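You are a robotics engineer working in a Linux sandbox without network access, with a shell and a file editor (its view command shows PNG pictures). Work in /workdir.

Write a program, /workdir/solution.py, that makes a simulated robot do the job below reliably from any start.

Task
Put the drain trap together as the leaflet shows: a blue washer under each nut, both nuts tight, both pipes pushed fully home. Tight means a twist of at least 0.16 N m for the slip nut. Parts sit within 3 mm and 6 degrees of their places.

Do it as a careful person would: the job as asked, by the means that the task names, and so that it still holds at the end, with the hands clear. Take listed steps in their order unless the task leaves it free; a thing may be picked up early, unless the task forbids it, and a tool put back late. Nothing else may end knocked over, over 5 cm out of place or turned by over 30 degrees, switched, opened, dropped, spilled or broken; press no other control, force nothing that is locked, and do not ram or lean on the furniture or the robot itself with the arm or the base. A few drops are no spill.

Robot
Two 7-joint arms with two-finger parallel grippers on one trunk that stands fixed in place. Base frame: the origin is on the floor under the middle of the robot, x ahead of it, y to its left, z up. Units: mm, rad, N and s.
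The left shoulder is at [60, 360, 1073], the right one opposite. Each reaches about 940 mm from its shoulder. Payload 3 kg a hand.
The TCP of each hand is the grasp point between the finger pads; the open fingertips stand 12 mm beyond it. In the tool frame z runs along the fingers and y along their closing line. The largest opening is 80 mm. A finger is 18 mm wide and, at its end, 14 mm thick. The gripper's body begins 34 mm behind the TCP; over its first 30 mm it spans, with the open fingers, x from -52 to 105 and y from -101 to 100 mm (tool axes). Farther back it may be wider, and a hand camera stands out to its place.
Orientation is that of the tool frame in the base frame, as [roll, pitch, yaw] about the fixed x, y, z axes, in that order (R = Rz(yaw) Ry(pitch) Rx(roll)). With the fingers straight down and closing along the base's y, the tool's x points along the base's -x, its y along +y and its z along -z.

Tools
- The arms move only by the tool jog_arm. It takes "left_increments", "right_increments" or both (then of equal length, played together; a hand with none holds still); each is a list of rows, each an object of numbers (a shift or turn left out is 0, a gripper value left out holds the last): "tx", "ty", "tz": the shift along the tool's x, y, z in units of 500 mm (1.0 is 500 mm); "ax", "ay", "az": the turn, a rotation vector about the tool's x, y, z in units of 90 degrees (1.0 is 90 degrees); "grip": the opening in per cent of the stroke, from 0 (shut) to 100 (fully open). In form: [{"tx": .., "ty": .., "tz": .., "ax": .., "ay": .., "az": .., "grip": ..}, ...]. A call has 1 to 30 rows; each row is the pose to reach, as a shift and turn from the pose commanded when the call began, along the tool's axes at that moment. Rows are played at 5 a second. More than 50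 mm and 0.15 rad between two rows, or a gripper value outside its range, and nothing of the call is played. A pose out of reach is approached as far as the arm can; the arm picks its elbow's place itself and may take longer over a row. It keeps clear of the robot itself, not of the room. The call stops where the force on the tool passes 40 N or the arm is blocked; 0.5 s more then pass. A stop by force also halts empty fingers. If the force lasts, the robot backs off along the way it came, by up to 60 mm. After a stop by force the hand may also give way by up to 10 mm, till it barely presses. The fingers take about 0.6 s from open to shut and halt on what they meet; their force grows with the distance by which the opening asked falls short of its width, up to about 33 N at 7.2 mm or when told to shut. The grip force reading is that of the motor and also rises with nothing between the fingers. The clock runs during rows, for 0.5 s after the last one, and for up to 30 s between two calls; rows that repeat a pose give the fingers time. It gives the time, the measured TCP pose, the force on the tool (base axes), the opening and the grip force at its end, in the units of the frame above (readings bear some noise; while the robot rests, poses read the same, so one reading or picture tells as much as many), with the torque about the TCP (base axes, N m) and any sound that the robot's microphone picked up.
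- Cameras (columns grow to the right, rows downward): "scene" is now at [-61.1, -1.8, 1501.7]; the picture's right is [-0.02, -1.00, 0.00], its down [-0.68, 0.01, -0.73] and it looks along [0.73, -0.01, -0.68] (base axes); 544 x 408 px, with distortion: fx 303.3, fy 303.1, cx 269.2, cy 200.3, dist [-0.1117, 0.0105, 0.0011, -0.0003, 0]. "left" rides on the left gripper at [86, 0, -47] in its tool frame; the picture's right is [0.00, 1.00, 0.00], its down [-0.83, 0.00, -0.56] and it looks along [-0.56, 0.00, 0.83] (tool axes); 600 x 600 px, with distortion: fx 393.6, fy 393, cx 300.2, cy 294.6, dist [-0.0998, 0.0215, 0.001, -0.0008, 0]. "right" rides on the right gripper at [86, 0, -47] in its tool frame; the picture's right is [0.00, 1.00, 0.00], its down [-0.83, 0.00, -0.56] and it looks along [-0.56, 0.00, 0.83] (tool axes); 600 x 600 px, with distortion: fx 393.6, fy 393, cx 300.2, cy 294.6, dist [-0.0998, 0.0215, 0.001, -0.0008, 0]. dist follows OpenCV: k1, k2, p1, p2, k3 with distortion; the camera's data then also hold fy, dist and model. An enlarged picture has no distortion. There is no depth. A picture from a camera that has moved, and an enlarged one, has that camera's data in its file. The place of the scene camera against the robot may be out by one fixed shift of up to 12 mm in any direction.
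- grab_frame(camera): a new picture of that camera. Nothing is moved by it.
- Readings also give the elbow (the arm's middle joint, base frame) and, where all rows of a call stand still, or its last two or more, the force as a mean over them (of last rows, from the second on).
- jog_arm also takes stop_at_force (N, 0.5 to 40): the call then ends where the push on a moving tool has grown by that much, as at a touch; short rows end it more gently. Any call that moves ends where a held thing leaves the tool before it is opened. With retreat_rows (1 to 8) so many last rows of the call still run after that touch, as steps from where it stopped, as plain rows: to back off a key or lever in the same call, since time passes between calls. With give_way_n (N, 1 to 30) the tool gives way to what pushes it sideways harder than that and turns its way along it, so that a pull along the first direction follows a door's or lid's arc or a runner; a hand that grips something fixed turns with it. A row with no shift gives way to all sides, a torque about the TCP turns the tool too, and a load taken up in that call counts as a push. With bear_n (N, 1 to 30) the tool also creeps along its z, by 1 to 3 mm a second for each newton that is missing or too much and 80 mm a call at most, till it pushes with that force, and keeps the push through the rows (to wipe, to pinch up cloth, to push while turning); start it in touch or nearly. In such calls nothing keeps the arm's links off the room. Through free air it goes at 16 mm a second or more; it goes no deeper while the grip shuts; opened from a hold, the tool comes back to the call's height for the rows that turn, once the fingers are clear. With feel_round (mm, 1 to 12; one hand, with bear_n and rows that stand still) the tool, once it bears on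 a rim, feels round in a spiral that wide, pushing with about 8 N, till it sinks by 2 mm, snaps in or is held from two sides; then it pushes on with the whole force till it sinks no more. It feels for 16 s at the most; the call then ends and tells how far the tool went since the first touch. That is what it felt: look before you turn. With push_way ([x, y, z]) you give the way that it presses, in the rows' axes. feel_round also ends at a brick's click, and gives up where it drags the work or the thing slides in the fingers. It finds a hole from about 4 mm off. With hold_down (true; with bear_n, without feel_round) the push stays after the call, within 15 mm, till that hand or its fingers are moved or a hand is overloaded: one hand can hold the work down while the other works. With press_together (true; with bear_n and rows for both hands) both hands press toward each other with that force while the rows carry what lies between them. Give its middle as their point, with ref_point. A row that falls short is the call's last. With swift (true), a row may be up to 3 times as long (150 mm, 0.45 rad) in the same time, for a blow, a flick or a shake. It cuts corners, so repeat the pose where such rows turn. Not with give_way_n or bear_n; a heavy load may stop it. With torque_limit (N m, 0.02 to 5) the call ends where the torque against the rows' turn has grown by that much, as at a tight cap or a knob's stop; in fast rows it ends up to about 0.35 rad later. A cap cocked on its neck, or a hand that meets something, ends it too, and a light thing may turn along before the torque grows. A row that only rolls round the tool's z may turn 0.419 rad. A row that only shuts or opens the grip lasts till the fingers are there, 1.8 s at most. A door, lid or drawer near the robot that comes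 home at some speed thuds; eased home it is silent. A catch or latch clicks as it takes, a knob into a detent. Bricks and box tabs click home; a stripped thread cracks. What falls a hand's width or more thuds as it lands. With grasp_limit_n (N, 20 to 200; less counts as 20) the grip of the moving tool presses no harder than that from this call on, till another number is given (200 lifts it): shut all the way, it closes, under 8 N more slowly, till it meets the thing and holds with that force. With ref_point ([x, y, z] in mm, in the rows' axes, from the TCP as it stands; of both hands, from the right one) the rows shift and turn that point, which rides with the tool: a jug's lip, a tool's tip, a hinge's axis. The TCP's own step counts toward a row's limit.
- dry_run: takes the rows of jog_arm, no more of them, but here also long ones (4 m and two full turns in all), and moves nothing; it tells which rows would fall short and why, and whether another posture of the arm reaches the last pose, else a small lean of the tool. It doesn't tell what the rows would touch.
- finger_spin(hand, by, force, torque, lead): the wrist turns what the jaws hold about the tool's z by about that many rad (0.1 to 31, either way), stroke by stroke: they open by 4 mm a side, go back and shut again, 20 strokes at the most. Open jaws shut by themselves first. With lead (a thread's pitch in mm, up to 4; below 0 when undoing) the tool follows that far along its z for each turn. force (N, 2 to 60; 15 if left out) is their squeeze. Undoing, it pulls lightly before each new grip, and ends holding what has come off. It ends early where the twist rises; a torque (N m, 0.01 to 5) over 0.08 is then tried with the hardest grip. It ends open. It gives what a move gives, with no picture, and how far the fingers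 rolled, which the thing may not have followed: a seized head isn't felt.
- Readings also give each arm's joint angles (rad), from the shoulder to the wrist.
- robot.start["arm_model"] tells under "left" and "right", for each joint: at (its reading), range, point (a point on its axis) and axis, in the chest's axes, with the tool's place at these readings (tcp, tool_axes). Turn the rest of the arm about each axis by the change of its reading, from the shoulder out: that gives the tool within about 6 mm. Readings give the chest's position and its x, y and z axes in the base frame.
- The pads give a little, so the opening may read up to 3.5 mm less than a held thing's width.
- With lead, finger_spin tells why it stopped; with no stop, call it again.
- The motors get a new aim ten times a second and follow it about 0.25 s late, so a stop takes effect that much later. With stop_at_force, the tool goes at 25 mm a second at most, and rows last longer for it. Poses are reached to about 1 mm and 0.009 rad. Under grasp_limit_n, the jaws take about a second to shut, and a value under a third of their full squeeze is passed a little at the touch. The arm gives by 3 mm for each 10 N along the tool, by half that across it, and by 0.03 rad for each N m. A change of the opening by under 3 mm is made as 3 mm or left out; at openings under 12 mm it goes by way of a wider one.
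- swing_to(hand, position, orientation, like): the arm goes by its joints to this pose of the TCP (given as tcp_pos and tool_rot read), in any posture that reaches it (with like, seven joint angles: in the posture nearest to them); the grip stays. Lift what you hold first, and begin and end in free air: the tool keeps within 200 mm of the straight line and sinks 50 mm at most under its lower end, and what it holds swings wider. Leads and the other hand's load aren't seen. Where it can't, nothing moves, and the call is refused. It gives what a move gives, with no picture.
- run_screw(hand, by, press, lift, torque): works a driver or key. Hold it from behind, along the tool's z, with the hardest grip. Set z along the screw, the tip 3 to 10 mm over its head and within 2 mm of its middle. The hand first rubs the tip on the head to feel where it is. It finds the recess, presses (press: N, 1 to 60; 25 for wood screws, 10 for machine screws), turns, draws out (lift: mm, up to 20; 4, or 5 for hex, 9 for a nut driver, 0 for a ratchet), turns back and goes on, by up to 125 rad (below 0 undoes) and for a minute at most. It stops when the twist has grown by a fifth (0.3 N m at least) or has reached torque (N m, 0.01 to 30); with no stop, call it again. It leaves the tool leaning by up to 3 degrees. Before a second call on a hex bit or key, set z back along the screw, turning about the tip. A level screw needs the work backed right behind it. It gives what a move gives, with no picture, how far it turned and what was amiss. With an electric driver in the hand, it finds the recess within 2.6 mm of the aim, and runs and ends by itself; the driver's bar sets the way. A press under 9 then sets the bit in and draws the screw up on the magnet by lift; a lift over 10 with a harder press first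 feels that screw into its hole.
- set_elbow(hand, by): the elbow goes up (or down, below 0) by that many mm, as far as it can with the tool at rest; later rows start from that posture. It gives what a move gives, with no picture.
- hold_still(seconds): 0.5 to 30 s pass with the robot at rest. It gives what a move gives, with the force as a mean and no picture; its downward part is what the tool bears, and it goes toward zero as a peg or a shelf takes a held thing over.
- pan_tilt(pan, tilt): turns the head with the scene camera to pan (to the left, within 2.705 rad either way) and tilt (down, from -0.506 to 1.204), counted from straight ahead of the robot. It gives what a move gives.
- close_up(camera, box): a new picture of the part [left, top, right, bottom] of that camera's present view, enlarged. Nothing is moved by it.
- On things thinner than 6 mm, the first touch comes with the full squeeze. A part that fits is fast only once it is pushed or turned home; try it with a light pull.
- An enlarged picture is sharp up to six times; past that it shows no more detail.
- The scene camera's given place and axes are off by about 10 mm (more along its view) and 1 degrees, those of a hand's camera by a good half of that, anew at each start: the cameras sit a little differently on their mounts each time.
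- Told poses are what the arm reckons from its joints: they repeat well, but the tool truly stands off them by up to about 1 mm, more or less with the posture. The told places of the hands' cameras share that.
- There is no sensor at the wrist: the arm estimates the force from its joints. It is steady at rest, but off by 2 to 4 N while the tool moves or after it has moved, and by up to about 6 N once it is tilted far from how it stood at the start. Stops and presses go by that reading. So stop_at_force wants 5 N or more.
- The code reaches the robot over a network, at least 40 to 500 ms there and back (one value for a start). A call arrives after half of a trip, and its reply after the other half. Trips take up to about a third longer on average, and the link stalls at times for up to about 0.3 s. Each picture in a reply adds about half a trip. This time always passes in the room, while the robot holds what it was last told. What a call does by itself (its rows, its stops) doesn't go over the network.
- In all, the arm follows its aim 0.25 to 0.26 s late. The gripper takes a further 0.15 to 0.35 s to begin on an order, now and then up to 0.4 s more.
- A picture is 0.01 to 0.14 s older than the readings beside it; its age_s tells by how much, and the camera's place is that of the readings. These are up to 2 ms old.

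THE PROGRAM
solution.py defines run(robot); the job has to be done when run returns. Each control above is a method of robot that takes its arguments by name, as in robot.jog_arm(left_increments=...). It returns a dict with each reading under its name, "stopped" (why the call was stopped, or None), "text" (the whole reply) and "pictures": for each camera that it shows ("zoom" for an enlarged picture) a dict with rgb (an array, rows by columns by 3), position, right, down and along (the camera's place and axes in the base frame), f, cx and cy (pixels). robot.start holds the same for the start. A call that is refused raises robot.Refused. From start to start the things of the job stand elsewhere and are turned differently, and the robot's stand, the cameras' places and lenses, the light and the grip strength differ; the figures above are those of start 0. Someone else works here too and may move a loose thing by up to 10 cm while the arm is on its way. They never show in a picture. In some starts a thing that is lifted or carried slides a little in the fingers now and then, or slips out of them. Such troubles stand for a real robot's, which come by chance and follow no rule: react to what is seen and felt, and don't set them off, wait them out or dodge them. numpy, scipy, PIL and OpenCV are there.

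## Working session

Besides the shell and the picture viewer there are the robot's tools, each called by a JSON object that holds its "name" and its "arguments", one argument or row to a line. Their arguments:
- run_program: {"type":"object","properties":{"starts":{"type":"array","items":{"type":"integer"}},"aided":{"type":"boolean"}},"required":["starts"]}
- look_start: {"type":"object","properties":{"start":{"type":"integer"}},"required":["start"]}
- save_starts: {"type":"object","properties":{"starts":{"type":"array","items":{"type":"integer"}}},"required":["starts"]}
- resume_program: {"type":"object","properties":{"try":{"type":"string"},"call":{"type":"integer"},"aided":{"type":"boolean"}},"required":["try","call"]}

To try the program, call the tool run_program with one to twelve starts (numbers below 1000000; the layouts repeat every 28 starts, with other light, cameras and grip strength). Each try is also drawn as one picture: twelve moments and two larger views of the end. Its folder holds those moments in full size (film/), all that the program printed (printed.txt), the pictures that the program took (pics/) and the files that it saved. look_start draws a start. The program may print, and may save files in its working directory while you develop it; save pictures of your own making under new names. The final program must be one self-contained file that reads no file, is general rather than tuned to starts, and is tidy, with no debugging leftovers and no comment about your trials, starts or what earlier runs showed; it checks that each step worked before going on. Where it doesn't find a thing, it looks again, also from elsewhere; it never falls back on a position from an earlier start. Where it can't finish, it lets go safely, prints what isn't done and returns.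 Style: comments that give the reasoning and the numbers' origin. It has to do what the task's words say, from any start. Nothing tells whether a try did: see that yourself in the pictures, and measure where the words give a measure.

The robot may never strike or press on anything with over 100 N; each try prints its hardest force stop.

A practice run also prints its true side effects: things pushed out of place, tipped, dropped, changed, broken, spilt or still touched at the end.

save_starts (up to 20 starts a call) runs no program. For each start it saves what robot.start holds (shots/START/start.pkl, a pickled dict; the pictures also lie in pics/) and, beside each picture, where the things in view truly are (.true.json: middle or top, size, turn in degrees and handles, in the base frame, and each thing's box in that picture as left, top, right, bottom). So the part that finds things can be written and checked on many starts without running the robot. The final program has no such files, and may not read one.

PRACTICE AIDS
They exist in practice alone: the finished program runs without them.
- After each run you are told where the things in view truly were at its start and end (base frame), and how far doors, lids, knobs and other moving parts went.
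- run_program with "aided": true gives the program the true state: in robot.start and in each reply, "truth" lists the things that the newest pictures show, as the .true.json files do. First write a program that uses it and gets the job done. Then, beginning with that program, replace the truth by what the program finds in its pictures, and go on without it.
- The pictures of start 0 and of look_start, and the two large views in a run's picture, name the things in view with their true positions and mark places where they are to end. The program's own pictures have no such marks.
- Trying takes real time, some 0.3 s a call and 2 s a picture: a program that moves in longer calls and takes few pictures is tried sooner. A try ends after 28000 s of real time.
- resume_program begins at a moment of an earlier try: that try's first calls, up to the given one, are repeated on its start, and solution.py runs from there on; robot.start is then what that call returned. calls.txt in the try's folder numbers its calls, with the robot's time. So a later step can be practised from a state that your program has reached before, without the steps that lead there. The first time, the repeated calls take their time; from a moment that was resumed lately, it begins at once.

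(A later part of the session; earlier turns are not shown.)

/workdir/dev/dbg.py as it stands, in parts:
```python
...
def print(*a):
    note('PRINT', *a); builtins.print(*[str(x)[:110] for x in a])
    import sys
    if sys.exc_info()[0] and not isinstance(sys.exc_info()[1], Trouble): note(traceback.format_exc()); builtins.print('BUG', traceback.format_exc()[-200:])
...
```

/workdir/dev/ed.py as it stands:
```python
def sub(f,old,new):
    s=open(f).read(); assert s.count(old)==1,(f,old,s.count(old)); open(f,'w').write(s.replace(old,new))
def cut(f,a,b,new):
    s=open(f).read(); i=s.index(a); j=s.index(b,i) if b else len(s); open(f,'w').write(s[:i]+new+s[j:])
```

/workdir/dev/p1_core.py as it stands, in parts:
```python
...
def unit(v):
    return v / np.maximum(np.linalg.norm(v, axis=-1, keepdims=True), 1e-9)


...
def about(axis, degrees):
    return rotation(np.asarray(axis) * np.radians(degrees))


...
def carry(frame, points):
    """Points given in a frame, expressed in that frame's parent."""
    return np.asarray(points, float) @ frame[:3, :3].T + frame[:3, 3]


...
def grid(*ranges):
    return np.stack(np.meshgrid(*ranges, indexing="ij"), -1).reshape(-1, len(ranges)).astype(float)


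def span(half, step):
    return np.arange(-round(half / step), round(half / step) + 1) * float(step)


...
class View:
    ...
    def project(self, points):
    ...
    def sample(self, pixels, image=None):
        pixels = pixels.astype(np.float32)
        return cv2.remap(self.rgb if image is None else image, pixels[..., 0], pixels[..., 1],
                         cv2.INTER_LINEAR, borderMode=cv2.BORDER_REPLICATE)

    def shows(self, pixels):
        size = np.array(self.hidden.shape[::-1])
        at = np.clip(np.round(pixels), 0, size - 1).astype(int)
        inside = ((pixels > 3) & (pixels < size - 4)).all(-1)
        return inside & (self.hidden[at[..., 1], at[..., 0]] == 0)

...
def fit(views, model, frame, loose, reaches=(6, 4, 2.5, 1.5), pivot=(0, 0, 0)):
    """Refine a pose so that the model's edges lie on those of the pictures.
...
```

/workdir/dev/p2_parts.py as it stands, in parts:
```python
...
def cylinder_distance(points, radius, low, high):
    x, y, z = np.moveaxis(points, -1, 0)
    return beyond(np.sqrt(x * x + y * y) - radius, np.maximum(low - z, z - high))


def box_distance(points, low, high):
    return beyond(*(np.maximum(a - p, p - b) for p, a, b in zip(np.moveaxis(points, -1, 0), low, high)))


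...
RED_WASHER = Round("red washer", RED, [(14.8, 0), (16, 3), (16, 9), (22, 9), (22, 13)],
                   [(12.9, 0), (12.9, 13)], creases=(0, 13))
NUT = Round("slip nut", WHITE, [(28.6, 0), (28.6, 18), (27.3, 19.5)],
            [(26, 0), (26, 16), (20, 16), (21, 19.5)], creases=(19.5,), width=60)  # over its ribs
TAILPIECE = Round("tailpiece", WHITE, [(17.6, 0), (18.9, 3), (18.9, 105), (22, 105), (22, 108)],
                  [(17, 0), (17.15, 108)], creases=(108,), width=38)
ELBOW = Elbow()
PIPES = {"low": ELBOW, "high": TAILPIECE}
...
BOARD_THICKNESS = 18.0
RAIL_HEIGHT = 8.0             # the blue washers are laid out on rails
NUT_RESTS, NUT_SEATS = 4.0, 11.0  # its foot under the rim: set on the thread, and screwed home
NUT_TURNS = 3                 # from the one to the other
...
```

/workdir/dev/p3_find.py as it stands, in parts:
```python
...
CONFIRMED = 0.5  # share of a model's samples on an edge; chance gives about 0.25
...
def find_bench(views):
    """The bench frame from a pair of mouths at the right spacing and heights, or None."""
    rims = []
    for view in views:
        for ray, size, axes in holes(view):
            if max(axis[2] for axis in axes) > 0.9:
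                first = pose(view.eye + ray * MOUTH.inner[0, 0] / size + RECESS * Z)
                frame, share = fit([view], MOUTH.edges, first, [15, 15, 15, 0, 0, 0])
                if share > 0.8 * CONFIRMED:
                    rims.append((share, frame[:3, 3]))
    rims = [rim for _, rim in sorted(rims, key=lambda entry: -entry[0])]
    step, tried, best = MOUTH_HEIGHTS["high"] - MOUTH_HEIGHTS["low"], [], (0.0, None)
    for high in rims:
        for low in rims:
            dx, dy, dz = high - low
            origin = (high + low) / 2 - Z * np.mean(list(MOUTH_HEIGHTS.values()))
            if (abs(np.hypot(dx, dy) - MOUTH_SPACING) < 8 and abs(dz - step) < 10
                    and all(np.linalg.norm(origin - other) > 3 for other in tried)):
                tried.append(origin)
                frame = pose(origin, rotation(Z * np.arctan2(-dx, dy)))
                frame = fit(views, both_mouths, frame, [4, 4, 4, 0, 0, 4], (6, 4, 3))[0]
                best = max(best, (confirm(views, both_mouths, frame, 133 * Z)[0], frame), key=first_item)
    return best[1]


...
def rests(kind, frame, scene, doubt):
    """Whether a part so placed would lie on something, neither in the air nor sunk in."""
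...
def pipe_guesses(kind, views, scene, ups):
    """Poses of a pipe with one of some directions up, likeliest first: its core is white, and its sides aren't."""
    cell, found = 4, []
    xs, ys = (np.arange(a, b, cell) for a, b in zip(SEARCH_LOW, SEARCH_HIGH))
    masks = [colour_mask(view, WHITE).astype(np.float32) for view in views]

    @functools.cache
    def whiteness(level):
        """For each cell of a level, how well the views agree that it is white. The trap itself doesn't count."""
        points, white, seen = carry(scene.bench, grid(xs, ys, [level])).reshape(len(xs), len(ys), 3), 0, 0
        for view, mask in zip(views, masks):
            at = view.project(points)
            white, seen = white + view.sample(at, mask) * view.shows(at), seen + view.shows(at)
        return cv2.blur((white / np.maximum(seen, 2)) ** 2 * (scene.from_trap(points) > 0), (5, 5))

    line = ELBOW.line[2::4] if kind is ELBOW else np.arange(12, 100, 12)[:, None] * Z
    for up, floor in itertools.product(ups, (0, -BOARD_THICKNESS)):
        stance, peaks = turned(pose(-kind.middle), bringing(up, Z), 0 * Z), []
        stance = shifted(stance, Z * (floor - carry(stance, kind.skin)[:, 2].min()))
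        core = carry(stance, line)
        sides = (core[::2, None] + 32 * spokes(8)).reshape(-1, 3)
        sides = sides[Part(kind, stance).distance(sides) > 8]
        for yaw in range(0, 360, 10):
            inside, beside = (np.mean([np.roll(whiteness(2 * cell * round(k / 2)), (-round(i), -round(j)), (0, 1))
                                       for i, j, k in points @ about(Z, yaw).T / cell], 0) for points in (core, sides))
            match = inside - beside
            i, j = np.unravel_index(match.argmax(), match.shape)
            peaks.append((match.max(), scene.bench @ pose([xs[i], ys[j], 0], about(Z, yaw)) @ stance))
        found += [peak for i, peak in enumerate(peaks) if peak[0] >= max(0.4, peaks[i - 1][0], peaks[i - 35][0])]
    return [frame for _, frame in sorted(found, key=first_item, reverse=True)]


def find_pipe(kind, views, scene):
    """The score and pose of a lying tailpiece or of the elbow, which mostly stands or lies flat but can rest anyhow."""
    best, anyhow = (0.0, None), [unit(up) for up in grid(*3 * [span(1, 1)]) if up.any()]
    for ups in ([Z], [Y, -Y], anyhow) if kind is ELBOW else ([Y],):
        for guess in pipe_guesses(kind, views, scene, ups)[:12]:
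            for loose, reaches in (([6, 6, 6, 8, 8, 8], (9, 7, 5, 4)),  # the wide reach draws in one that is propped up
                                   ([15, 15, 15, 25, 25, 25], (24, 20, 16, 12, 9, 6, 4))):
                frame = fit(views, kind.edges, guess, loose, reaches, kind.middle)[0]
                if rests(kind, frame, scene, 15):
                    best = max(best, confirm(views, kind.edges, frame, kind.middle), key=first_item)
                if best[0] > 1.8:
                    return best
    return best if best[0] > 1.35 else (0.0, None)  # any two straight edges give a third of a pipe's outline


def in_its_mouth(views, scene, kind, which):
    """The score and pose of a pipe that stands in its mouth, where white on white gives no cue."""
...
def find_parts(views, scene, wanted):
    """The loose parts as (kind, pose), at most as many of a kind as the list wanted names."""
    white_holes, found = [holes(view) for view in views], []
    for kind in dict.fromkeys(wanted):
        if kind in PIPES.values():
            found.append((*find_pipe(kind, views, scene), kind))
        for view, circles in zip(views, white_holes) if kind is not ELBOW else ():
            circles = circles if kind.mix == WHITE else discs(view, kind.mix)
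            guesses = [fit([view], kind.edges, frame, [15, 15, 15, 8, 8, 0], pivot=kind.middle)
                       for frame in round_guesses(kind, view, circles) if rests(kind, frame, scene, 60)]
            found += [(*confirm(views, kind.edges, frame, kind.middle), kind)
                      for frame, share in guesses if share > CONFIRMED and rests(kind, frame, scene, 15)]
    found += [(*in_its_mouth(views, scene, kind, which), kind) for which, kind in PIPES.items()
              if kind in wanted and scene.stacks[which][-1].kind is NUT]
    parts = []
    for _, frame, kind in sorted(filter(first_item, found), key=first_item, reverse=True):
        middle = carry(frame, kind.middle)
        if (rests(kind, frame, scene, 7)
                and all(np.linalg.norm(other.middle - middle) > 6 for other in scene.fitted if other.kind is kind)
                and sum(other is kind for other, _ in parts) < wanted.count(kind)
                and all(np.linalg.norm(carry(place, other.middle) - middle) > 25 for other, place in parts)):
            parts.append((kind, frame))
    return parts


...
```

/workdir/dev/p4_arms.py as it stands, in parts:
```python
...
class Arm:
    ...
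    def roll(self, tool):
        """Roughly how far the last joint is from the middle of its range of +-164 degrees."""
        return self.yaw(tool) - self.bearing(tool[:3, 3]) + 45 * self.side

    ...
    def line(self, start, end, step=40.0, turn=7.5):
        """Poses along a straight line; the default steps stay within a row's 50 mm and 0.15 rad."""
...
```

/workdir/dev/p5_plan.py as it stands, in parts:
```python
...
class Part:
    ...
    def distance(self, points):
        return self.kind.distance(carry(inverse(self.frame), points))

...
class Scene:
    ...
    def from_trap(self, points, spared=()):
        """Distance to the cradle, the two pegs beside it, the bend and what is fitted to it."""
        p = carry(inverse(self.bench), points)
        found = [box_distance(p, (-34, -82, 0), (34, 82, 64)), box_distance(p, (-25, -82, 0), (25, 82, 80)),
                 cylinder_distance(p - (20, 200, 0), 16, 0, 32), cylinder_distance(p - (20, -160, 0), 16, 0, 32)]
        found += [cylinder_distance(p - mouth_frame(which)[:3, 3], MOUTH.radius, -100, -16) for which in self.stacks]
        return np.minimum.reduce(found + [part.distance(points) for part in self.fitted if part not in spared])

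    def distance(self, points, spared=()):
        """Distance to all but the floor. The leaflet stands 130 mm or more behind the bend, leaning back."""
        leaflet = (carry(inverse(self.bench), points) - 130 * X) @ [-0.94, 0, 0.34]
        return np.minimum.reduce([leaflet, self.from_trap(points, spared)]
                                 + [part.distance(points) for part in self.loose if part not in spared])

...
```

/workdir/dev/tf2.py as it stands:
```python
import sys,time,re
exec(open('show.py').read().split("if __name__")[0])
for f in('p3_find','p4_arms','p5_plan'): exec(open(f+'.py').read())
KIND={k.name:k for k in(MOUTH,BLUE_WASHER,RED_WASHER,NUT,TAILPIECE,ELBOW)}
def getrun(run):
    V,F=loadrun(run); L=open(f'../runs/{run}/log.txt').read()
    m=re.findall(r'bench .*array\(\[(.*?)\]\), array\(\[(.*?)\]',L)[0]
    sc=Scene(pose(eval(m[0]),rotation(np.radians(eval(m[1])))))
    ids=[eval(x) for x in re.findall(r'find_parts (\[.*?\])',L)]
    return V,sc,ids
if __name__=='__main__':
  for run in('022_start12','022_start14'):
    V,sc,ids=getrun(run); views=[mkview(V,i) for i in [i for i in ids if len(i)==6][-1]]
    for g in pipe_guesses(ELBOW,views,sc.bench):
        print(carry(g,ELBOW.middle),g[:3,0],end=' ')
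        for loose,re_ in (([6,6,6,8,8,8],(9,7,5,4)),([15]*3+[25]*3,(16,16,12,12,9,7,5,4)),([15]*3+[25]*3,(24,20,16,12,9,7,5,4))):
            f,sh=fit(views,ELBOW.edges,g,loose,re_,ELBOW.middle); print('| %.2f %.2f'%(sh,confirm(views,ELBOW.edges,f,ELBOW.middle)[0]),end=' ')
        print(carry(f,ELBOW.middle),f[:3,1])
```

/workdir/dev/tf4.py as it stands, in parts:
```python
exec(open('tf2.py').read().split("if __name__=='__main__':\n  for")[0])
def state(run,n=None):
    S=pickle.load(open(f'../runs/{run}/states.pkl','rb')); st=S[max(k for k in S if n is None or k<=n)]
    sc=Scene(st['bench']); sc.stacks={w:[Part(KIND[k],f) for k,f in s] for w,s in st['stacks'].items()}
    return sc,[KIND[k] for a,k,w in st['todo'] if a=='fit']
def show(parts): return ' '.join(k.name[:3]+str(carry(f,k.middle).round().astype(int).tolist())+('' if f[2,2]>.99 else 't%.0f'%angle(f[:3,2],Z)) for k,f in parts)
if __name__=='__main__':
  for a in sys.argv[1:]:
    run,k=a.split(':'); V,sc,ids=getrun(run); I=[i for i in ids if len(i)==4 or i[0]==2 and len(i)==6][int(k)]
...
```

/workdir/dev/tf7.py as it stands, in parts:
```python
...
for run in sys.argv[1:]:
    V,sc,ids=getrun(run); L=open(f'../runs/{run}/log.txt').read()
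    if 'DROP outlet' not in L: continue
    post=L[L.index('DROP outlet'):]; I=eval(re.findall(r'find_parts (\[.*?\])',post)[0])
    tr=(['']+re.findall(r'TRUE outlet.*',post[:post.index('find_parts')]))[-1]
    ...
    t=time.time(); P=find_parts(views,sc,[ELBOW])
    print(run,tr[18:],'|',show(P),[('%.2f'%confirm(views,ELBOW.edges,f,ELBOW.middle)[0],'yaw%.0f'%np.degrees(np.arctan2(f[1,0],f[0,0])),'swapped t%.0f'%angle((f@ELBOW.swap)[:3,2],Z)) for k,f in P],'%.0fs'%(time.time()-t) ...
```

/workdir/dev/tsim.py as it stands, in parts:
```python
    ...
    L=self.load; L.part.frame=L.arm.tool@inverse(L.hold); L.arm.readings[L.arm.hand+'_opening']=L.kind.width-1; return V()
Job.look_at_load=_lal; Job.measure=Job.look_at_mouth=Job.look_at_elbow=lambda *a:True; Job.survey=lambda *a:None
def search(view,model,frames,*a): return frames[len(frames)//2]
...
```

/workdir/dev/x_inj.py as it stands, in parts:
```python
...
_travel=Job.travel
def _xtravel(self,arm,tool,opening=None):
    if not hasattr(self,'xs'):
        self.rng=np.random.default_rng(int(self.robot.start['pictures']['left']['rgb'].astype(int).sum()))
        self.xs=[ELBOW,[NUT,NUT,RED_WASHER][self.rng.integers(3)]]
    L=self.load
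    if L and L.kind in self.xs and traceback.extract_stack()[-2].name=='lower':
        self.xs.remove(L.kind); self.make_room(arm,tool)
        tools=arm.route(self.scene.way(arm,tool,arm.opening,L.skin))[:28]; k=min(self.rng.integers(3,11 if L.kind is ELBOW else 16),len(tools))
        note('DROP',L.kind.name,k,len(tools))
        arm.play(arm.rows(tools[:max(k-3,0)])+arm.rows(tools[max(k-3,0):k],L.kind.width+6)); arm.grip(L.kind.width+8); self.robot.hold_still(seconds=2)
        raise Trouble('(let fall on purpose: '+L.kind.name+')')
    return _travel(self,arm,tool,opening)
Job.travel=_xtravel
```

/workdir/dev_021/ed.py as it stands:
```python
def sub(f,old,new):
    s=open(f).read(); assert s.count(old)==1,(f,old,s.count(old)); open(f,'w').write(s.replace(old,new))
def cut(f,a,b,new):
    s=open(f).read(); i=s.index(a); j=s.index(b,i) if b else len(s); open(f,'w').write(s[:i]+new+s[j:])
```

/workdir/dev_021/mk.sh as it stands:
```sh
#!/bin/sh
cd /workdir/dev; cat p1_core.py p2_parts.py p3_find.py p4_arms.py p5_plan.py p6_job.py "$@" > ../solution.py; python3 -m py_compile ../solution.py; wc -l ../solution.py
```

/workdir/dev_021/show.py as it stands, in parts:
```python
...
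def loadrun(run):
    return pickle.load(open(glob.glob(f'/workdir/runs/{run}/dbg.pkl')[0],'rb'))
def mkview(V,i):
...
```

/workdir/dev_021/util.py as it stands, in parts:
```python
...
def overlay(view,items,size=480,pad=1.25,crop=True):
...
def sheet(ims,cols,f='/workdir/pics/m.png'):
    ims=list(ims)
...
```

```bash
cd /workdir/dev && export OMP_NUM_THREADS=1; awk '/DROP outlet/,0' ../runs/026_start54/log.txt | grep "PRINT\|find_parts\|outlet elbow\|STEP\|SEAT\|fit " | cut -c1-170 | head -40; cat > tf8.py <<'E'
exec(open('tf4.py').read().split("if __name__=='__main__':\n  for a")[0])
ims=[]
for run in sys.argv[1:]:
    V,sc,ids=getrun(run); L=open(f'../runs/{run}/log.txt').read()
    post=L[L.index('DROP outlet'):]; I=eval(re.findall(r'find_parts (\[.*?\])',post)[0])
    sc,wanted=state(run,V[I[0]][5]); views=[mkview(V,i) for i in I]
    G=pipe_guesses(ELBOW,views,sc,[unit(up) for up in grid(*3 * [span(1, 1)]) if up.any()])
    print(run,len(G))
    for g in G[:12]: print('  ',carry(g,ELBOW.middle),g[2,:3])
    if '54' in run: G=[in_its_mouth(views,sc,ELBOW,'low')[1]]
    ims+=[overlay(v,[(g,ELBOW.edges) for g in G[:1]],300,crop=False) for v in views]
sheet(ims,4)
E
python3 tf8.py 026_start49 026_start48 026_start54
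```

```text
DROP outlet elbow 3 9
PRINT (let fall on purpose: outlet elbow)
find_parts [66, 67, 68, 69] 87s
     outlet elbow [ 812.81 -177.82  826.83] [-0.01 -0.05  1.  ]
    fit 73 view 70 outlet_elbow [ 812.79 -143.36  758.63] d [-0.27  0.89  0.16] axis [ 0.15 -3.43] yaw -89.9 share 0.93
    fit 74 view 71 outlet_elbow [ 812.75 -143.48  758.52] d [-0.04 -0.12 -0.11] axis [ 0.2  -3.46] yaw -90.0 share 0.91
      TRUE outlet elbow [813.0, -185.0, 864.0] yaw -90.0 tilt 4 [803.0, 925.0]
    fit 75 view 72 outlet_elbow [ 813.42 -143.93  807.54] d [ 0.67 -0.56 -0.44] axis [-0.4  -3.04] yaw -89.9 share 0.90
    fit 76 view 72 outlet_elbow [ 813.41 -143.97  807.46] d [ 0.67 -0.59 -0.53] axis [-0.33 -2.99] yaw -89.9 share 0.92
      TRUE outlet elbow [814.0, -185.0, 865.0] yaw -90.0 tilt 4 [803.0, 926.0]
      TRUE outlet elbow [793.0, -68.0, 983.0] yaw -90.0 tilt 1 [925.0, 1042.0]
    fit 77 view 73 outlet_elbow [793.13 -29.81 924.91] d [-0.13  0.21  0.17] axis [ 0.13 -0.3 ] yaw -89.8 share 0.94
    fit 78 view 73 outlet_elbow [793.13 -29.83 924.88] d [-0.14  0.18  0.14] axis [ 0.11 -0.29] yaw -89.8 share 0.95
    fit 79 view 73 mouth+blue_washer+slip_nut [793.35 -30.5  876.36] d [-0.01 -0.28  0.84] axis [0. 0.] yaw 0.0 share 0.73
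      TRUE outlet elbow [793.0, -69.0, 963.0] yaw -90.0 tilt 1 [904.0, 1021.0]
    fit 80 view 74 outlet_elbow [793.13 -30.97 903.86] d [-0.   -0.04 -0.02] axis [ 0.05 -0.28] yaw -89.8 share 0.96
    fit 81 view 74 mouth+blue_washer+slip_nut [793.39 -30.91 876.38] d [ 0.04 -0.41  0.77] axis [0. 0.] yaw 0.0 share 0.67
      TRUE outlet elbow [793.0, -69.0, 948.0] yaw -90.0 tilt 1 [889.0, 1006.0]
      TRUE outlet elbow [793.0, -69.0, 947.0] yaw -90.0 tilt 1 [889.0, 1006.0]
    fit 82 view 75 outlet_elbow [793.23 -30.12 889.  ] d [0.   0.04 0.04] axis [ 0.28 -0.3 ] yaw -90.0 share 0.94
      TRUE outlet elbow [793.0, -69.0, 946.0] yaw -90.0 tilt 1 [887.0, 1004.0]
      TRUE outlet elbow [793.0, -69.0, 903.0] yaw -90.0 tilt 1 [844.0, 962.0]
      TRUE outlet elbow [794.0, -70.0, 902.0] yaw -89.0 tilt 4 [840.0, 964.0]
    fit 83 view 76 outlet_elbow [795.58 -30.4  845.17] d [ 0.69 -1.35 -1.64] axis [-0.94 -2.63] yaw -89.4 share 0.84
SEAT True outlet elbow low [-0.51  2.19 -0.08] tilt 2.8
STEP 296 fit red washer high real 1509
    fit 84 view 77 red_washer [612.81 -27.85 757.73] d [-0.11  0.22 -0.01] axis [-0.04  0.28] yaw -4.9 share 0.99
    fit 85 view 78 red_washer [612.94 -27.64 757.59] d [ 0.13  0.17 -0.14] axis [-0.1  -0.03] yaw -4.9 share 0.94
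    fit 86 view 79 red_washer [613.29 -27.79 807.65] d [ 0.42  0.16 -0.14] axis [-0.13  0.04] yaw -4.9 share 0.77
    fit 87 view 79 red_washer [613.2  -27.75 807.69] d [ 0.33  0.2  -0.09] axis [-0.08  0.02] yaw -4.9 share 0.78
    fit 88 view 80 red_washer [ 794.44   58.19 1023.69] d [ 0.37 -0.11 -0.2 ] axis [-0.23  0.14] yaw 10.3 share 0.76
    fit 89 view 80 red_washer [ 794.36   58.22 1023.74] d [ 0.29 -0.08 -0.16] axis [-0.17  0.1 ] yaw 10.3 share 0.76
    fit 90 view 80 tailpiece [793.25  60.33 875.79] d [-0.07  1.03 -0.12] axis [ 0.19 -0.04] yaw 0.6 share 0.82
    fit 91 view 81 red_washer [ 794.09   60.24 1004.01] d [ 0.   -0.   -0.01] axis [0.34 0.02] yaw 10.3 share 0.78
    fit 92 view 81 tailpiece [792.93  60.52 875.74] d [-0.32  0.19 -0.05] axis [ 0.23 -0.06] yaw 0.6 share 0.81
    fit 93 view 82 red_washer [793.39  59.89 987.99] d [-0.19  0.05  0.08] axis [0.43 0.05] yaw 10.3 share 0.87
    fit 94 view 82 red_washer [793.52  59.85 987.92] d [-0.07  0.01  0.02] axis [0.35 0.1 ] yaw 10.2 share 0.87
      TRUE outlet elbow [794.0, -70.0, 903.0] yaw -89.0 tilt 4 [841.0, 965.0]
    fit 95 view 83 red_washer [793.4   59.84 974.4 ] d [-0.34 -0.63 -2.03] axis [-0.08 -0.03] yaw 10.3 share 0.99
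SEAT True red washer high [ 0.07 -0.58 -0.33] tilt 0.3
026_start49 265
   [ 983.2  -189.43  780.14] [-0.71  0.    0.71]
   [ 975.19 -169.43  780.14] [-0.71  0.    0.71]
   [ 975.19 -169.43  779.85] [ 0.71  0.   -0.71]
   [ 975.2  -173.43  779.85] [ 0.71  0.   -0.71]
   [ 995.2  -193.42  801.44] [-1.  0.  0.]
   [ 983.2  -173.43  776.64] [ 0.58  0.58 -0.58]
   [ 987.2  -181.42  776.64] [ 0.58 -0.58 -0.58]
   [ 995.2  -181.42  756.99] [0. 1. 0.]
   [ 991.21 -209.42  786.99] [1. 0. 0.]
   [ 983.2  -181.43  776.87] [-0.58  0.58  0.58]
   [ 991.2  -181.42  809.44] [0. 0. 1.]
   [ 995.2  -173.42  756.99] [ 0. -1.  0.]
026_start48 194
   [ 987.61 -324.93  780.08] [ 0.71  0.   -0.71]
   [ 987.61 -324.93  780.08] [ 0.71  0.   -0.71]
   [ 987.64 -336.93  780.37] [-0.71  0.    0.71]
   [ 987.65 -340.93  780.37] [-0.71  0.    0.71]
   [ 983.61 -324.94  777.1 ] [-0.58  0.58  0.58]
   [ 983.6  -320.94  777.1 ] [-0.58 -0.58  0.58]
   [ 979.56 -304.95  776.86] [ 0.58  0.58 -0.58]
   [ 979.59 -316.95  776.86] [ 0.58 -0.58 -0.58]
   [ 991.62 -328.92  787.22] [1. 0. 0.]
   [ 991.48 -272.92  787.22] [1. 0. 0.]
   [ 983.59 -316.94  798.37] [-0.71  0.    0.71]
   [ 983.58 -312.94  798.37] [-0.71  0.    0.71]
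026_start54 267
   [ 986.98 -128.83  780.06] [ 0.71  0.   -0.71]
   [ 986.98 -132.83  780.06] [ 0.71  0.   -0.71]
   [ 990.99 -144.83  787.2 ] [1. 0. 0.]
   [ 986.98 -128.83  780.35] [-0.71  0.    0.71]
   [ 986.98 -124.83  780.35] [-0.71  0.    0.71]
   [ 990.99 -144.83  784.2 ] [ 0.  0. -1.]
   [ 982.98 -128.83  798.06] [ 0.71  0.   -0.71]
   [ 991.   -152.83  815.  ] [-0.71  0.   -0.71]
   [ 982.98 -124.83  798.06] [ 0.71  0.   -0.71]
   [ 990.99 -148.83  822.77] [0.71 0.   0.71]
   [ 982.98 -132.83  776.85] [ 0.58  0.58 -0.58]
   [ 986.99 -148.83  798.35] [-0.71  0.    0.71]
```

View /workdir/pics/m.png

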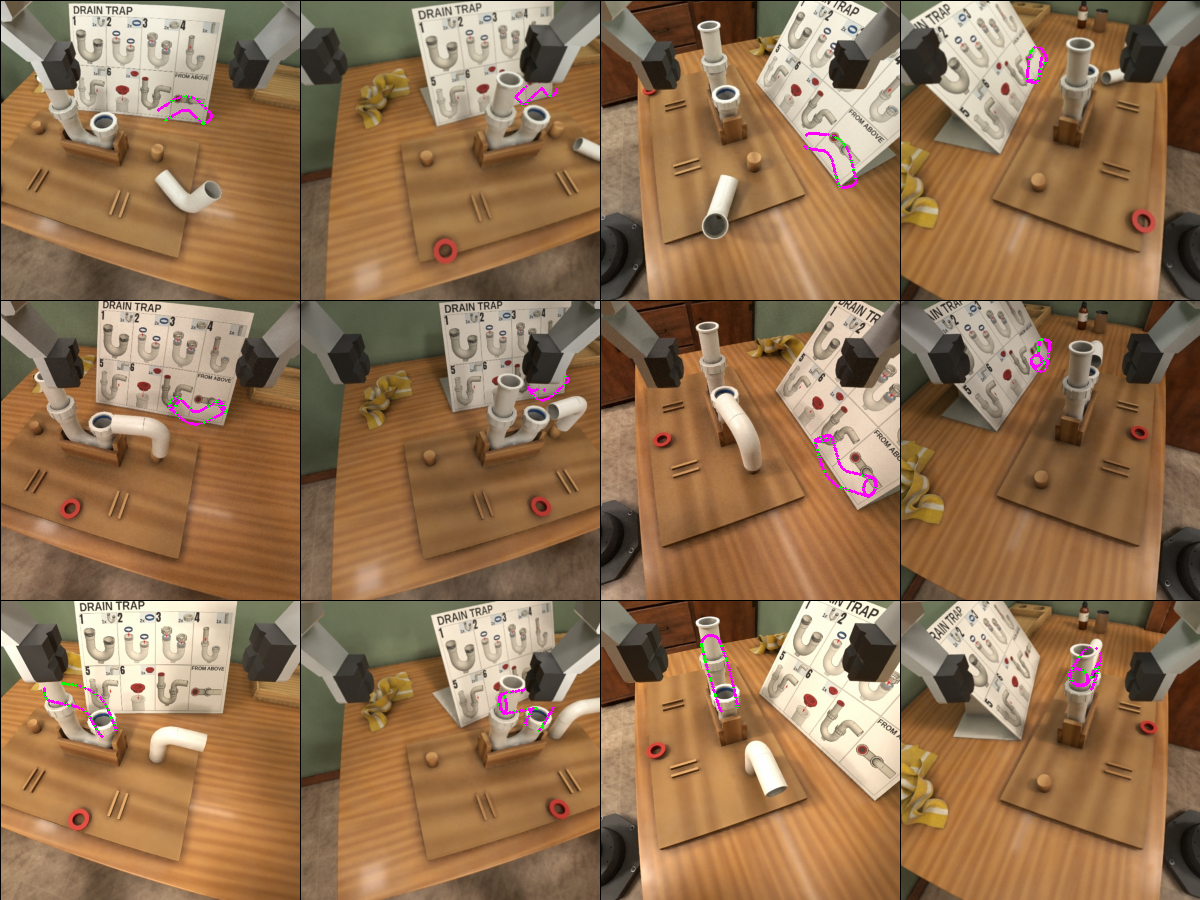

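```bash
cd /workdir/dev && export OMP_NUM_THREADS=1; python3 - <<'E'
exec(open('ed.py').read())
f='p3_find.py'
cut(f,'''    @functools.cache
    def whiteness''','''    line = ELBOW.line[2::4]''','''    @functools.cache
    def whiteness(level, room):
        """How well the views agree that a level's cells are white, where they have room from trap and leaflet."""
        points, white, seen = carry(scene.bench, grid(xs, ys, [level])).reshape(len(xs), len(ys), 3), 0, 0
        for view, mask in zip(views, masks):
            at = view.project(points)
            white, seen = white + view.sample(at, mask) * view.shows(at), seen + view.shows(at)
        return cv2.blur((white / np.maximum(seen, 2)) ** 2 * (scene.distance(points, scene.loose) > room), (5, 5))

    def mean_whiteness(points, room=-np.inf):
        """Of some points, for each cell that they can be shifted to."""
        return sum(np.roll(whiteness(2 * cell * round(k / 2), room), (-round(i), -round(j)), (0, 1))
                   for i, j, k in points / cell) / len(points)

''')
cut(f,'''            inside, beside = (np.mean''','''            i, j = np.unravel''','''            match = mean_whiteness(core @ about(Z, yaw).T, 0) - mean_whiteness(sides @ about(Z, yaw).T)
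''')
sub(f,'''    return best if best[0] > 1.35 else (0.0, None)  # any two straight edges give a third of a pipe's outline
''','''    return best
''')
sub(f,'''    for _, frame, kind in sorted(filter(first_item, found), key=first_item, reverse=True):
        middle = carry(frame, kind.middle)
        if (rests(kind, frame, scene, 7)
''','''    for score, frame, kind in sorted(filter(first_item, found), key=first_item, reverse=True):
        middle = carry(frame, kind.middle)
        # Any two straight edges give a third of a pipe's outline, so more is asked of a pipe.
        if ((score > 1.35 or kind not in PIPES.values()) and rests(kind, frame, scene, 7)
''')
sub(f,'max(0.4, peaks','max(0.3, peaks')
E
sed -i "s/'%.0fs'%(time.time()-t),flush/'%.0fs'%(time.time()-t),'mouth %.2f'%in_its_mouth(views,sc,ELBOW,'low')[0],flush/" tf7.py
(python3 tf7.py 026_start49 026_start33 026_start37 026_start46 026_start48 026_start50 > o1.txt &  python3 tf7.py 026_start55 026_start51 026_start52 026_start54 026_start56 026_start60 > o2.txt; wait); cat o1.txt o2.txt
```

```text
026_start49 [722.0, -226.0, 814.0] yaw 54.0 tilt 162 [743.0, 884.0] | out[716, -230, 800]t162 [('1.79', 'yaw55', 'swapped t100')] 25s mouth 0.00
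026_start33 [724.0, -186.0, 770.0] yaw -47.0 tilt 87 [735.0, 805.0] | out[711, -188, 774]t87 [('2.00', 'yaw-48', 'swapped t75')] 9s mouth 0.00
026_start37 [670.0, -157.0, 777.0] yaw 49.0 tilt 90 [758.0, 796.0] | out[668, -172, 777]t90 [('1.99', 'yaw138', 'swapped t90')] 8s mouth 0.00
026_start46 [793.0, -20.0, 902.0] yaw -91.0 tilt 4 [840.0, 964.0] | out[793, -13, 914] [('1.75', 'yaw-91', 'swapped t87')] 17s mouth 1.94
026_start48 [796.0, -217.0, 856.0] yaw 13.0 tilt 91 [797.0, 915.0] | out[521, 53, 772]t97 [('0.00', 'yaw90', 'swapped t90')] 24s mouth 0.00
026_start50 [829.0, -246.0, 777.0] yaw -151.0 tilt 90 [758.0, 796.0] | out[843, -254, 775]t89 [('1.53', 'yaw-151', 'swapped t90')] 25s mouth 0.00
026_start55 [807.0, -93.0, 785.0] yaw -111.0 tilt 47 [702.0, 868.0] | out[810, -93, 797]t45 [('2.00', 'yaw90', 'swapped t47')] 20s mouth 0.00
026_start51 [750.0, -140.0, 777.0] yaw -26.0 tilt 90 [758.0, 796.0] | out[738, -148, 778]t90 [('1.84', 'yaw-26', 'swapped t90')] 7s mouth 0.00
026_start52 [961.0, -240.0, 759.0] yaw 82.0 tilt 90 [740.0, 778.0] | out[952, -251, 758]t91 [('1.75', 'yaw-7', 'swapped t90')] 22s mouth 0.00
026_start54  | out[813, -178, 827] [('1.97', 'yaw-90', 'swapped t87')] 4s mouth 1.03
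026_start56 [752.0, -137.0, 777.0] yaw -14.0 tilt 90 [758.0, 796.0] | out[739, -142, 777]t90 [('1.95', 'yaw76', 'swapped t89')] 6s mouth 0.00
026_start60 [648.0, -211.0, 759.0] yaw -36.0 tilt 90 [740.0, 778.0] | out[644, -198, 760]t92 [('1.66', 'yaw-125', 'swapped t88')] 23s mouth 0.00
```

```bash
cd /workdir/dev && export OMP_NUM_THREADS=1; cat > tf8.py <<'E'
exec(open('tf4.py').read().split("if __name__=='__main__':\n  for a")[0])
ims=[]
for run in sys.argv[1:]:
    V,sc,ids=getrun(run); L=open(f'../runs/{run}/log.txt').read()
    post=L[L.index('DROP outlet'):]; I=eval(re.findall(r'find_parts (\[.*?\])',post)[0])
    sc,wanted=state(run,V[I[0]][5]); views=[mkview(V,i) for i in I]
    s,g=find_pipe(ELBOW,views,sc); print(s,[fit([view], ELBOW.edges, g, [2, 2, 2, 3, 3, 3], (5, 2.5, 1.5), ELBOW.middle)[1] for view in views])
    ims+=[overlay(v,[(g,ELBOW.edges)],300,crop=False) for v in views]
sheet(ims,4)
E
python3 tf8.py 026_start48
```

```text
1.3801549327865117 [np.float64(0.7088607594936709), np.float64(0.31451612903225806), np.float64(0.13865546218487396), np.float64(0.10121457489878542)]
```

View /workdir/pics/m.png

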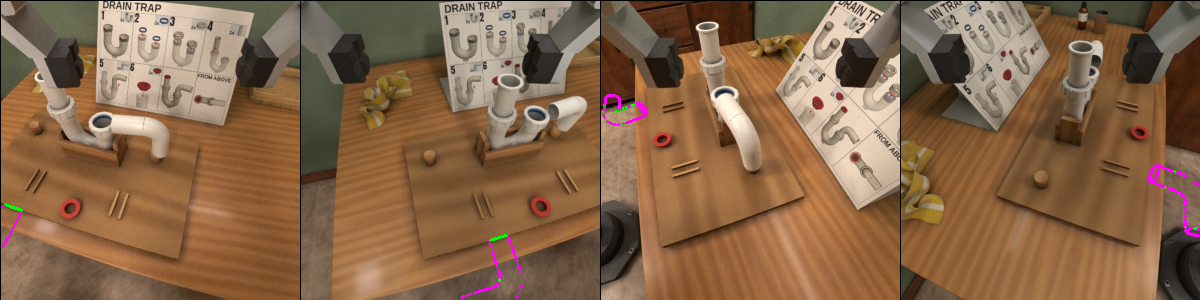

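```bash
cd /workdir/dev && export OMP_NUM_THREADS=1; python3 - <<'E'
exec(open('ed.py').read())
f='p3_find.py'
sub(f,'''                frame = fit(views, kind.edges, guess, loose, reaches, kind.middle)[0]
                if rests(kind, frame, scene, 15):
''','''                frame, share = fit(views, kind.edges, guess, loose, reaches, kind.middle)
                if share > 0.8 * CONFIRMED and rests(kind, frame, scene, 15):
''')
sub(f,'(0, -BOARD_THICKNESS)):','(0, -BOARD_THICKNESS, PEG_HEIGHT)):')
sub('p2_parts.py','''NUT_RESTS, NUT''','''PEG_HEIGHT = 32.0             # a peg on each side of the bend can hold a pipe upright
NUT_RESTS, NUT''')
sub('p5_plan.py','''box_distance(p, (-25, -82, 0), (25, 82, 80)),
                 cylinder_distance(p - (20, 200, 0), 16, 0, 32), cylinder_distance(p - (20, -160, 0), 16, 0, 32)]
''','''box_distance(p, (-25, -82, 0), (25, 82, 80))]
        found += [cylinder_distance(p - (20, aside, 0), 16, 0, PEG_HEIGHT) for aside in (200, -160)]
''')
E
(python3 tf7.py 026_start49 026_start33 026_start37 026_start46 026_start48 026_start50 > o1.txt &  python3 tf7.py 026_start55 026_start51 026_start52 026_start54 026_start56 026_start60 > o2.txt; wait); cat o1.txt o2.txt; ls -d ../runs/*/dbg.pkl | sed 's/.*runs\///; s/\/dbg.pkl//; s/_start/_/' | tr '\n' ' '
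```

```text
026_start49 [722.0, -226.0, 814.0] yaw 54.0 tilt 162 [743.0, 884.0] | out[716, -230, 800]t162 [('1.79', 'yaw55', 'swapped t100')] 28s mouth 0.00
026_start33 [724.0, -186.0, 770.0] yaw -47.0 tilt 87 [735.0, 805.0] | out[711, -188, 774]t87 [('2.00', 'yaw-48', 'swapped t75')] 9s mouth 0.00
026_start37 [670.0, -157.0, 777.0] yaw 49.0 tilt 90 [758.0, 796.0] | out[668, -172, 777]t90 [('1.99', 'yaw138', 'swapped t90')] 7s mouth 0.00
026_start46 [793.0, -20.0, 902.0] yaw -91.0 tilt 4 [840.0, 964.0] | out[793, -13, 914] [('1.75', 'yaw-91', 'swapped t87')] 21s mouth 1.94
026_start48 [796.0, -217.0, 856.0] yaw 13.0 tilt 91 [797.0, 915.0] | out[796, -226, 867] [('1.91', 'yaw98', 'swapped t90')] 5s mouth 0.00
026_start50 [829.0, -246.0, 777.0] yaw -151.0 tilt 90 [758.0, 796.0] | out[843, -254, 775]t89 [('1.53', 'yaw-151', 'swapped t90')] 32s mouth 0.00
026_start55 [807.0, -93.0, 785.0] yaw -111.0 tilt 47 [702.0, 868.0] | out[810, -93, 797]t45 [('2.00', 'yaw90', 'swapped t47')] 25s mouth 0.00
026_start51 [750.0, -140.0, 777.0] yaw -26.0 tilt 90 [758.0, 796.0] | out[738, -148, 778]t90 [('1.84', 'yaw-26', 'swapped t90')] 6s mouth 0.00
026_start52 [961.0, -240.0, 759.0] yaw 82.0 tilt 90 [740.0, 778.0] | out[952, -251, 758]t91 [('1.75', 'yaw-7', 'swapped t90')] 26s mouth 0.00
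026_start54  | out[813, -178, 827] [('1.97', 'yaw-90', 'swapped t87')] 4s mouth 1.03
026_start56 [752.0, -137.0, 777.0] yaw -14.0 tilt 90 [758.0, 796.0] | out[739, -142, 777]t90 [('1.95', 'yaw76', 'swapped t89')] 6s mouth 0.00
026_start60 [648.0, -211.0, 759.0] yaw -36.0 tilt 90 [740.0, 778.0] | out[644, -198, 760]t92 [('1.66', 'yaw-125', 'swapped t88')] 25s mouth 0.00
012_4 013_4 017_0 017_1 017_10 019_10 019_16 019_17 019_2 019_21 019_22 019_3 019_5 019_6 019_7 019_8 019_9 020_10 020_11 020_12 020_13 020_14 020_15 020_18 020_19 020_2 020_20 020_6 020_9 021_0 021_1 021_10 021_2 021_21 021_23 021_24 021_25 021_26 021_27 021_4 021_6 022_11 022_12 022_13 022_14 022_15 022_20 022_22 022_3 022_4 022_5 022_7 022_8 023_29 023_30 023_31 023_33 023_34 023_35 023_36 023_37 023_38 023_39 023_40 023_53 024_31 024_33 024_34 024_37 024_41 024_42 024_43 024_44 024_45 024_46 024_47 024_48 025_0 025_11 025_3 026_33 026_37 026_46 026_48 026_49 026_50 026_51 026_52 026_54 026_55 026_56 026_60 
```

```bash
cd /workdir/dev && export OMP_NUM_THREADS=1; cat > tf9.py <<'E'
exec(open('tf4.py').read().split("if __name__=='__main__':\n  for a")[0])
for run in sys.argv[1:]:
    try: V,sc,ids=getrun(run)
    except Exception as e: continue
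    L=open(f'../runs/{run}/log.txt').read(); blk=L[L.index('find_parts'):].split('\n')[1:9]
    old={m[1]:np.array(list(map(float,m[2].split()))) for l in blk for m in [re.match(r'     (tailpiece|outlet elbow) \[(.*?)\]',l)] if m}
    views=[mkview(V,i) for i in ids[0]]; t=time.time(); P=find_parts(views,sc,[TAILPIECE,ELBOW])
    new={k.name:(carry(f,k.middle),f) for k,f in P}
    print(run,' '.join('%s:%s'%(n[0],'MISSING(old %s)'%(n in old) if n not in new else 'NEW' if n not in old else '%.1f%s'%(np.linalg.norm(new[n][0]-old[n]),'L' if new[n][1][2,2]<.5 else '')) for n in('tailpiece','outlet elbow')),'%.0fs'%(time.time()-t),end='; ',flush=True)
E
R=$(cd ../runs; ls -d 019_* 02[0-46]_*); A=$(echo "$R" | awk 'NR%2'); B=$(echo "$R" | awk 'NR%2==0'); (python3 tf9.py $A > o1.txt 2>&1 & python3 tf9.py $B > o2.txt 2>&1; wait); cat o1.txt o2.txt | sed 's/_start/_/g'
```

```text
019_10 t:0.1L o:0.3 8s; 019_17 t:0.0 o:0.3 12s; 019_21 t:0.0 o:0.1 14s; 019_3 t:0.0 o:0.2 12s; 019_6 t:0.1 o:0.2 11s; 019_8 t:0.0 o:0.1 11s; 020_10 t:0.1L o:0.1 7s; 020_12 t:0.1 o:0.1 13s; 020_14 t:0.0 o:0.4 11s; 020_18 t:0.0 o:0.1 11s; 020_2 t:0.0 o:0.0 10s; 020_6 t:0.0 o:0.1 10s; 021_0 t:0.1 o:0.1 12s; 021_10 t:0.1L o:0.2 8s; 021_21 t:0.0 o:0.1 9s; 021_24 t:0.0 o:0.1 10s; 021_26 t:0.0 o:0.0 11s; 021_4 t:0.0 o:0.0 9s; 022_11 t:0.0 o:0.0 10s; 022_13 t:0.0 o:0.1 9s; 022_15 t:0.0 o:0.1 10s; 022_22 t:0.2 o:0.3 12s; 022_4 t:0.1 o:0.2 11s; 022_7 t:0.7 o:0.1 10s; 023_29 t:0.0 o:0.0 9s; 023_31 t:0.0 o:0.0 10s; 023_34 t:0.0 o:0.0 10s; 023_36 t:0.0 o:0.1 10s; 023_38 t:0.1L o:0.0 6s; 023_40 t:0.0 o:0.0 10s; 024_31 t:0.0 o:0.0 10s; 024_34 t:0.0 o:0.0 9s; 024_41 t:0.0 o:0.1 9s; 024_43 t:0.0 o:0.0 10s; 024_45 t:0.0 o:0.0 9s; 024_47 t:0.0 o:0.0 9s; 026_33 t:0.0 o:0.0 10s; 026_46 t:0.1 o:0.0 9s; 026_49 t:0.0 o:0.0 11s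; 026_51 t:0.0 o:0.0 11s; 026_54 t:0.0 o:0.0 10s; 026_56 t:0.0 o:0.0 9s; 019_16 t:0.0L o:0.1 7s; 019_2 t:0.0 o:0.3 13s; 019_22 t:0.1 o:0.2 12s; 019_5 t:0.0 o:0.1 13s; 019_7 t:0.1 o:0.2 12s; 019_9 t:0.0 o:0.1 41s; 020_11 t:0.0 o:0.1 10s; 020_13 t:0.0 o:0.0 10s; 020_15 t:0.0 o:0.2 9s; 020_19 t:0.0 o:0.1 11s; 020_20 t:0.0 o:0.2 11s; 020_9 t:0.3 o:0.2 12s; 021_1 t:0.0 o:0.1 10s; 021_2 t:0.1 o:0.1 11s; 021_23 t:0.0 o:0.0 9s; 021_25 t:0.0 o:1.8 10s; 021_27 t:0.0 o:0.2 8s; 021_6 t:0.1 o:0.2 8s; 022_12 t:0.0 o:0.1 11s; 022_14 t:0.0 o:0.2 11s; 022_20 t:0.0 o:0.3 11s; 022_3 t:0.0 o:0.1 10s; 022_5 t:0.0 o:0.1 9s; 022_8 t:0.0 o:0.2 8s; 023_30 t:0.1 o:0.0 9s; 023_33 t:0.0 o:0.0 11s; 023_35 t:0.5 o:0.0 10s; 023_37 t:0.0 o:0.0 9s; 023_39 t:0.0 o:0.0 10s; 023_53 t:0.0 o:0.1 9s; 024_33 t:0.0 o:0.0 11s; 024_37 t:0.0 o:0.0 10s; 024_42 t:0.0 o:0.0 10s; 024_44 t:0.0L o:0.0 5s; 024_46 t:0.0 o:0.0 8s; 024_48 t:0.0 o:0.0 9s; 026_37 t:0.0 o:0.0 10s; 026_48 t:0.0 o:0.0 11s; 026_50 t:0.0 o:0.0 11s; 026_52 t:0.0 o:0.0 8s; 026_55 t:0.0 o:0.1 9s; 026_60 t:0.0 o:0.0 9s; 
```

```bash
cd /workdir/dev && export OMP_NUM_THREADS=1; python3 - <<'E'
exec(open('ed.py').read())
f='p3_find.py'
sub(f,'''                if best[0] > 1.8:
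                    return best
    return best
''','''        if best[0] > 1.55:  # one leg alone gives up to 1.4
            break
    return best
''')
sub('x_inj.py','self.xs=[ELBOW,[NUT,NUT,RED_WASHER][self.rng.integers(3)]]','self.xs=[ELBOW]+[TAILPIECE][:int(self.rng.integers(3)==0)]')
E
(python3 tf9.py 019_start9 021_start25 019_start10 019_start16 > o1.txt & python3 tf7.py 026_start49 026_start55 026_start48 > o2.txt; wait); cat o1.txt o2.txt
sed -i 's/^Job.look_at_load=_lal;/Job.look_at_load=_lal; Job.held_the_right_way=lambda s:bool(_lal(s));/' tsim.py; python3 tsim.py 0 10 16; python3 tdrop.py e "range(0,3)"; ./mk.sh dbg.py x_inj.py
```

```text
019_start9 t:0.0 o:0.1 20s; 021_start25 t:0.0 o:1.8 18s; 019_start10 t:0.1L o:0.3 14s; 019_start16 t:0.0L o:0.1 14s; 026_start49 [722.0, -226.0, 814.0] yaw 54.0 tilt 162 [743.0, 884.0] | out[716, -230, 800]t162 [('1.79', 'yaw55', 'swapped t100')] 24s mouth 0.00
026_start55 [807.0, -93.0, 785.0] yaw -111.0 tilt 47 [702.0, 868.0] | out[810, -93, 797]t45 [('2.00', 'yaw90', 'swapped t47')] 25s mouth 0.00
026_start48 [796.0, -217.0, 856.0] yaw 13.0 tilt 91 [797.0, 915.0] | out[796, -226, 867] [('1.91', 'yaw98', 'swapped t90')] 6s mouth 0.00
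0 bry20t5/5 bly-20t5/5 sry0t10/10 sly-10t5/5 tly-10t20/20 ory90t18/15 rly-10t10/10 20s
10 bry20t5/5 bly-20t5/5 sry10t10/10 sly0t21/10 tly90t28/60 ory90t18/15 rly-50t10/10 33s
16 bry20t0/0 bry-20t5/5 sry10t0/0 sry0t18/10 tly90t28/60 ory90t18/15 rry40t10/10 26s
20 outl seed 0 [ -23. -199.] y15 t90: ory15t0/90 oly-50t90/90 ory115t75/25  3s
3 outl seed 1 [ -98. -170.] y298 t90: oly28t0/90 ory6t47/25  3s
4 outl seed 2 [-110. -193.] y293 t90: oly23t0/90 ory191t51/27  3s
1958 ../solution.py
<string>:273: UserWarning: Gimbal lock detected. Setting third angle to zero since it is not possible to uniquely determine all angles.
<string>:277: UserWarning: Gimbal lock detected. Setting third angle to zero since it is not possible to uniquely determine all angles.
<string>:26: UserWarning: Gimbal lock detected. Setting third angle to zero since it is not possible to uniquely determine all angles.
<string>:280: UserWarning: Gimbal lock detected. Setting third angle to zero since it is not possible to uniquely determine all angles.
```

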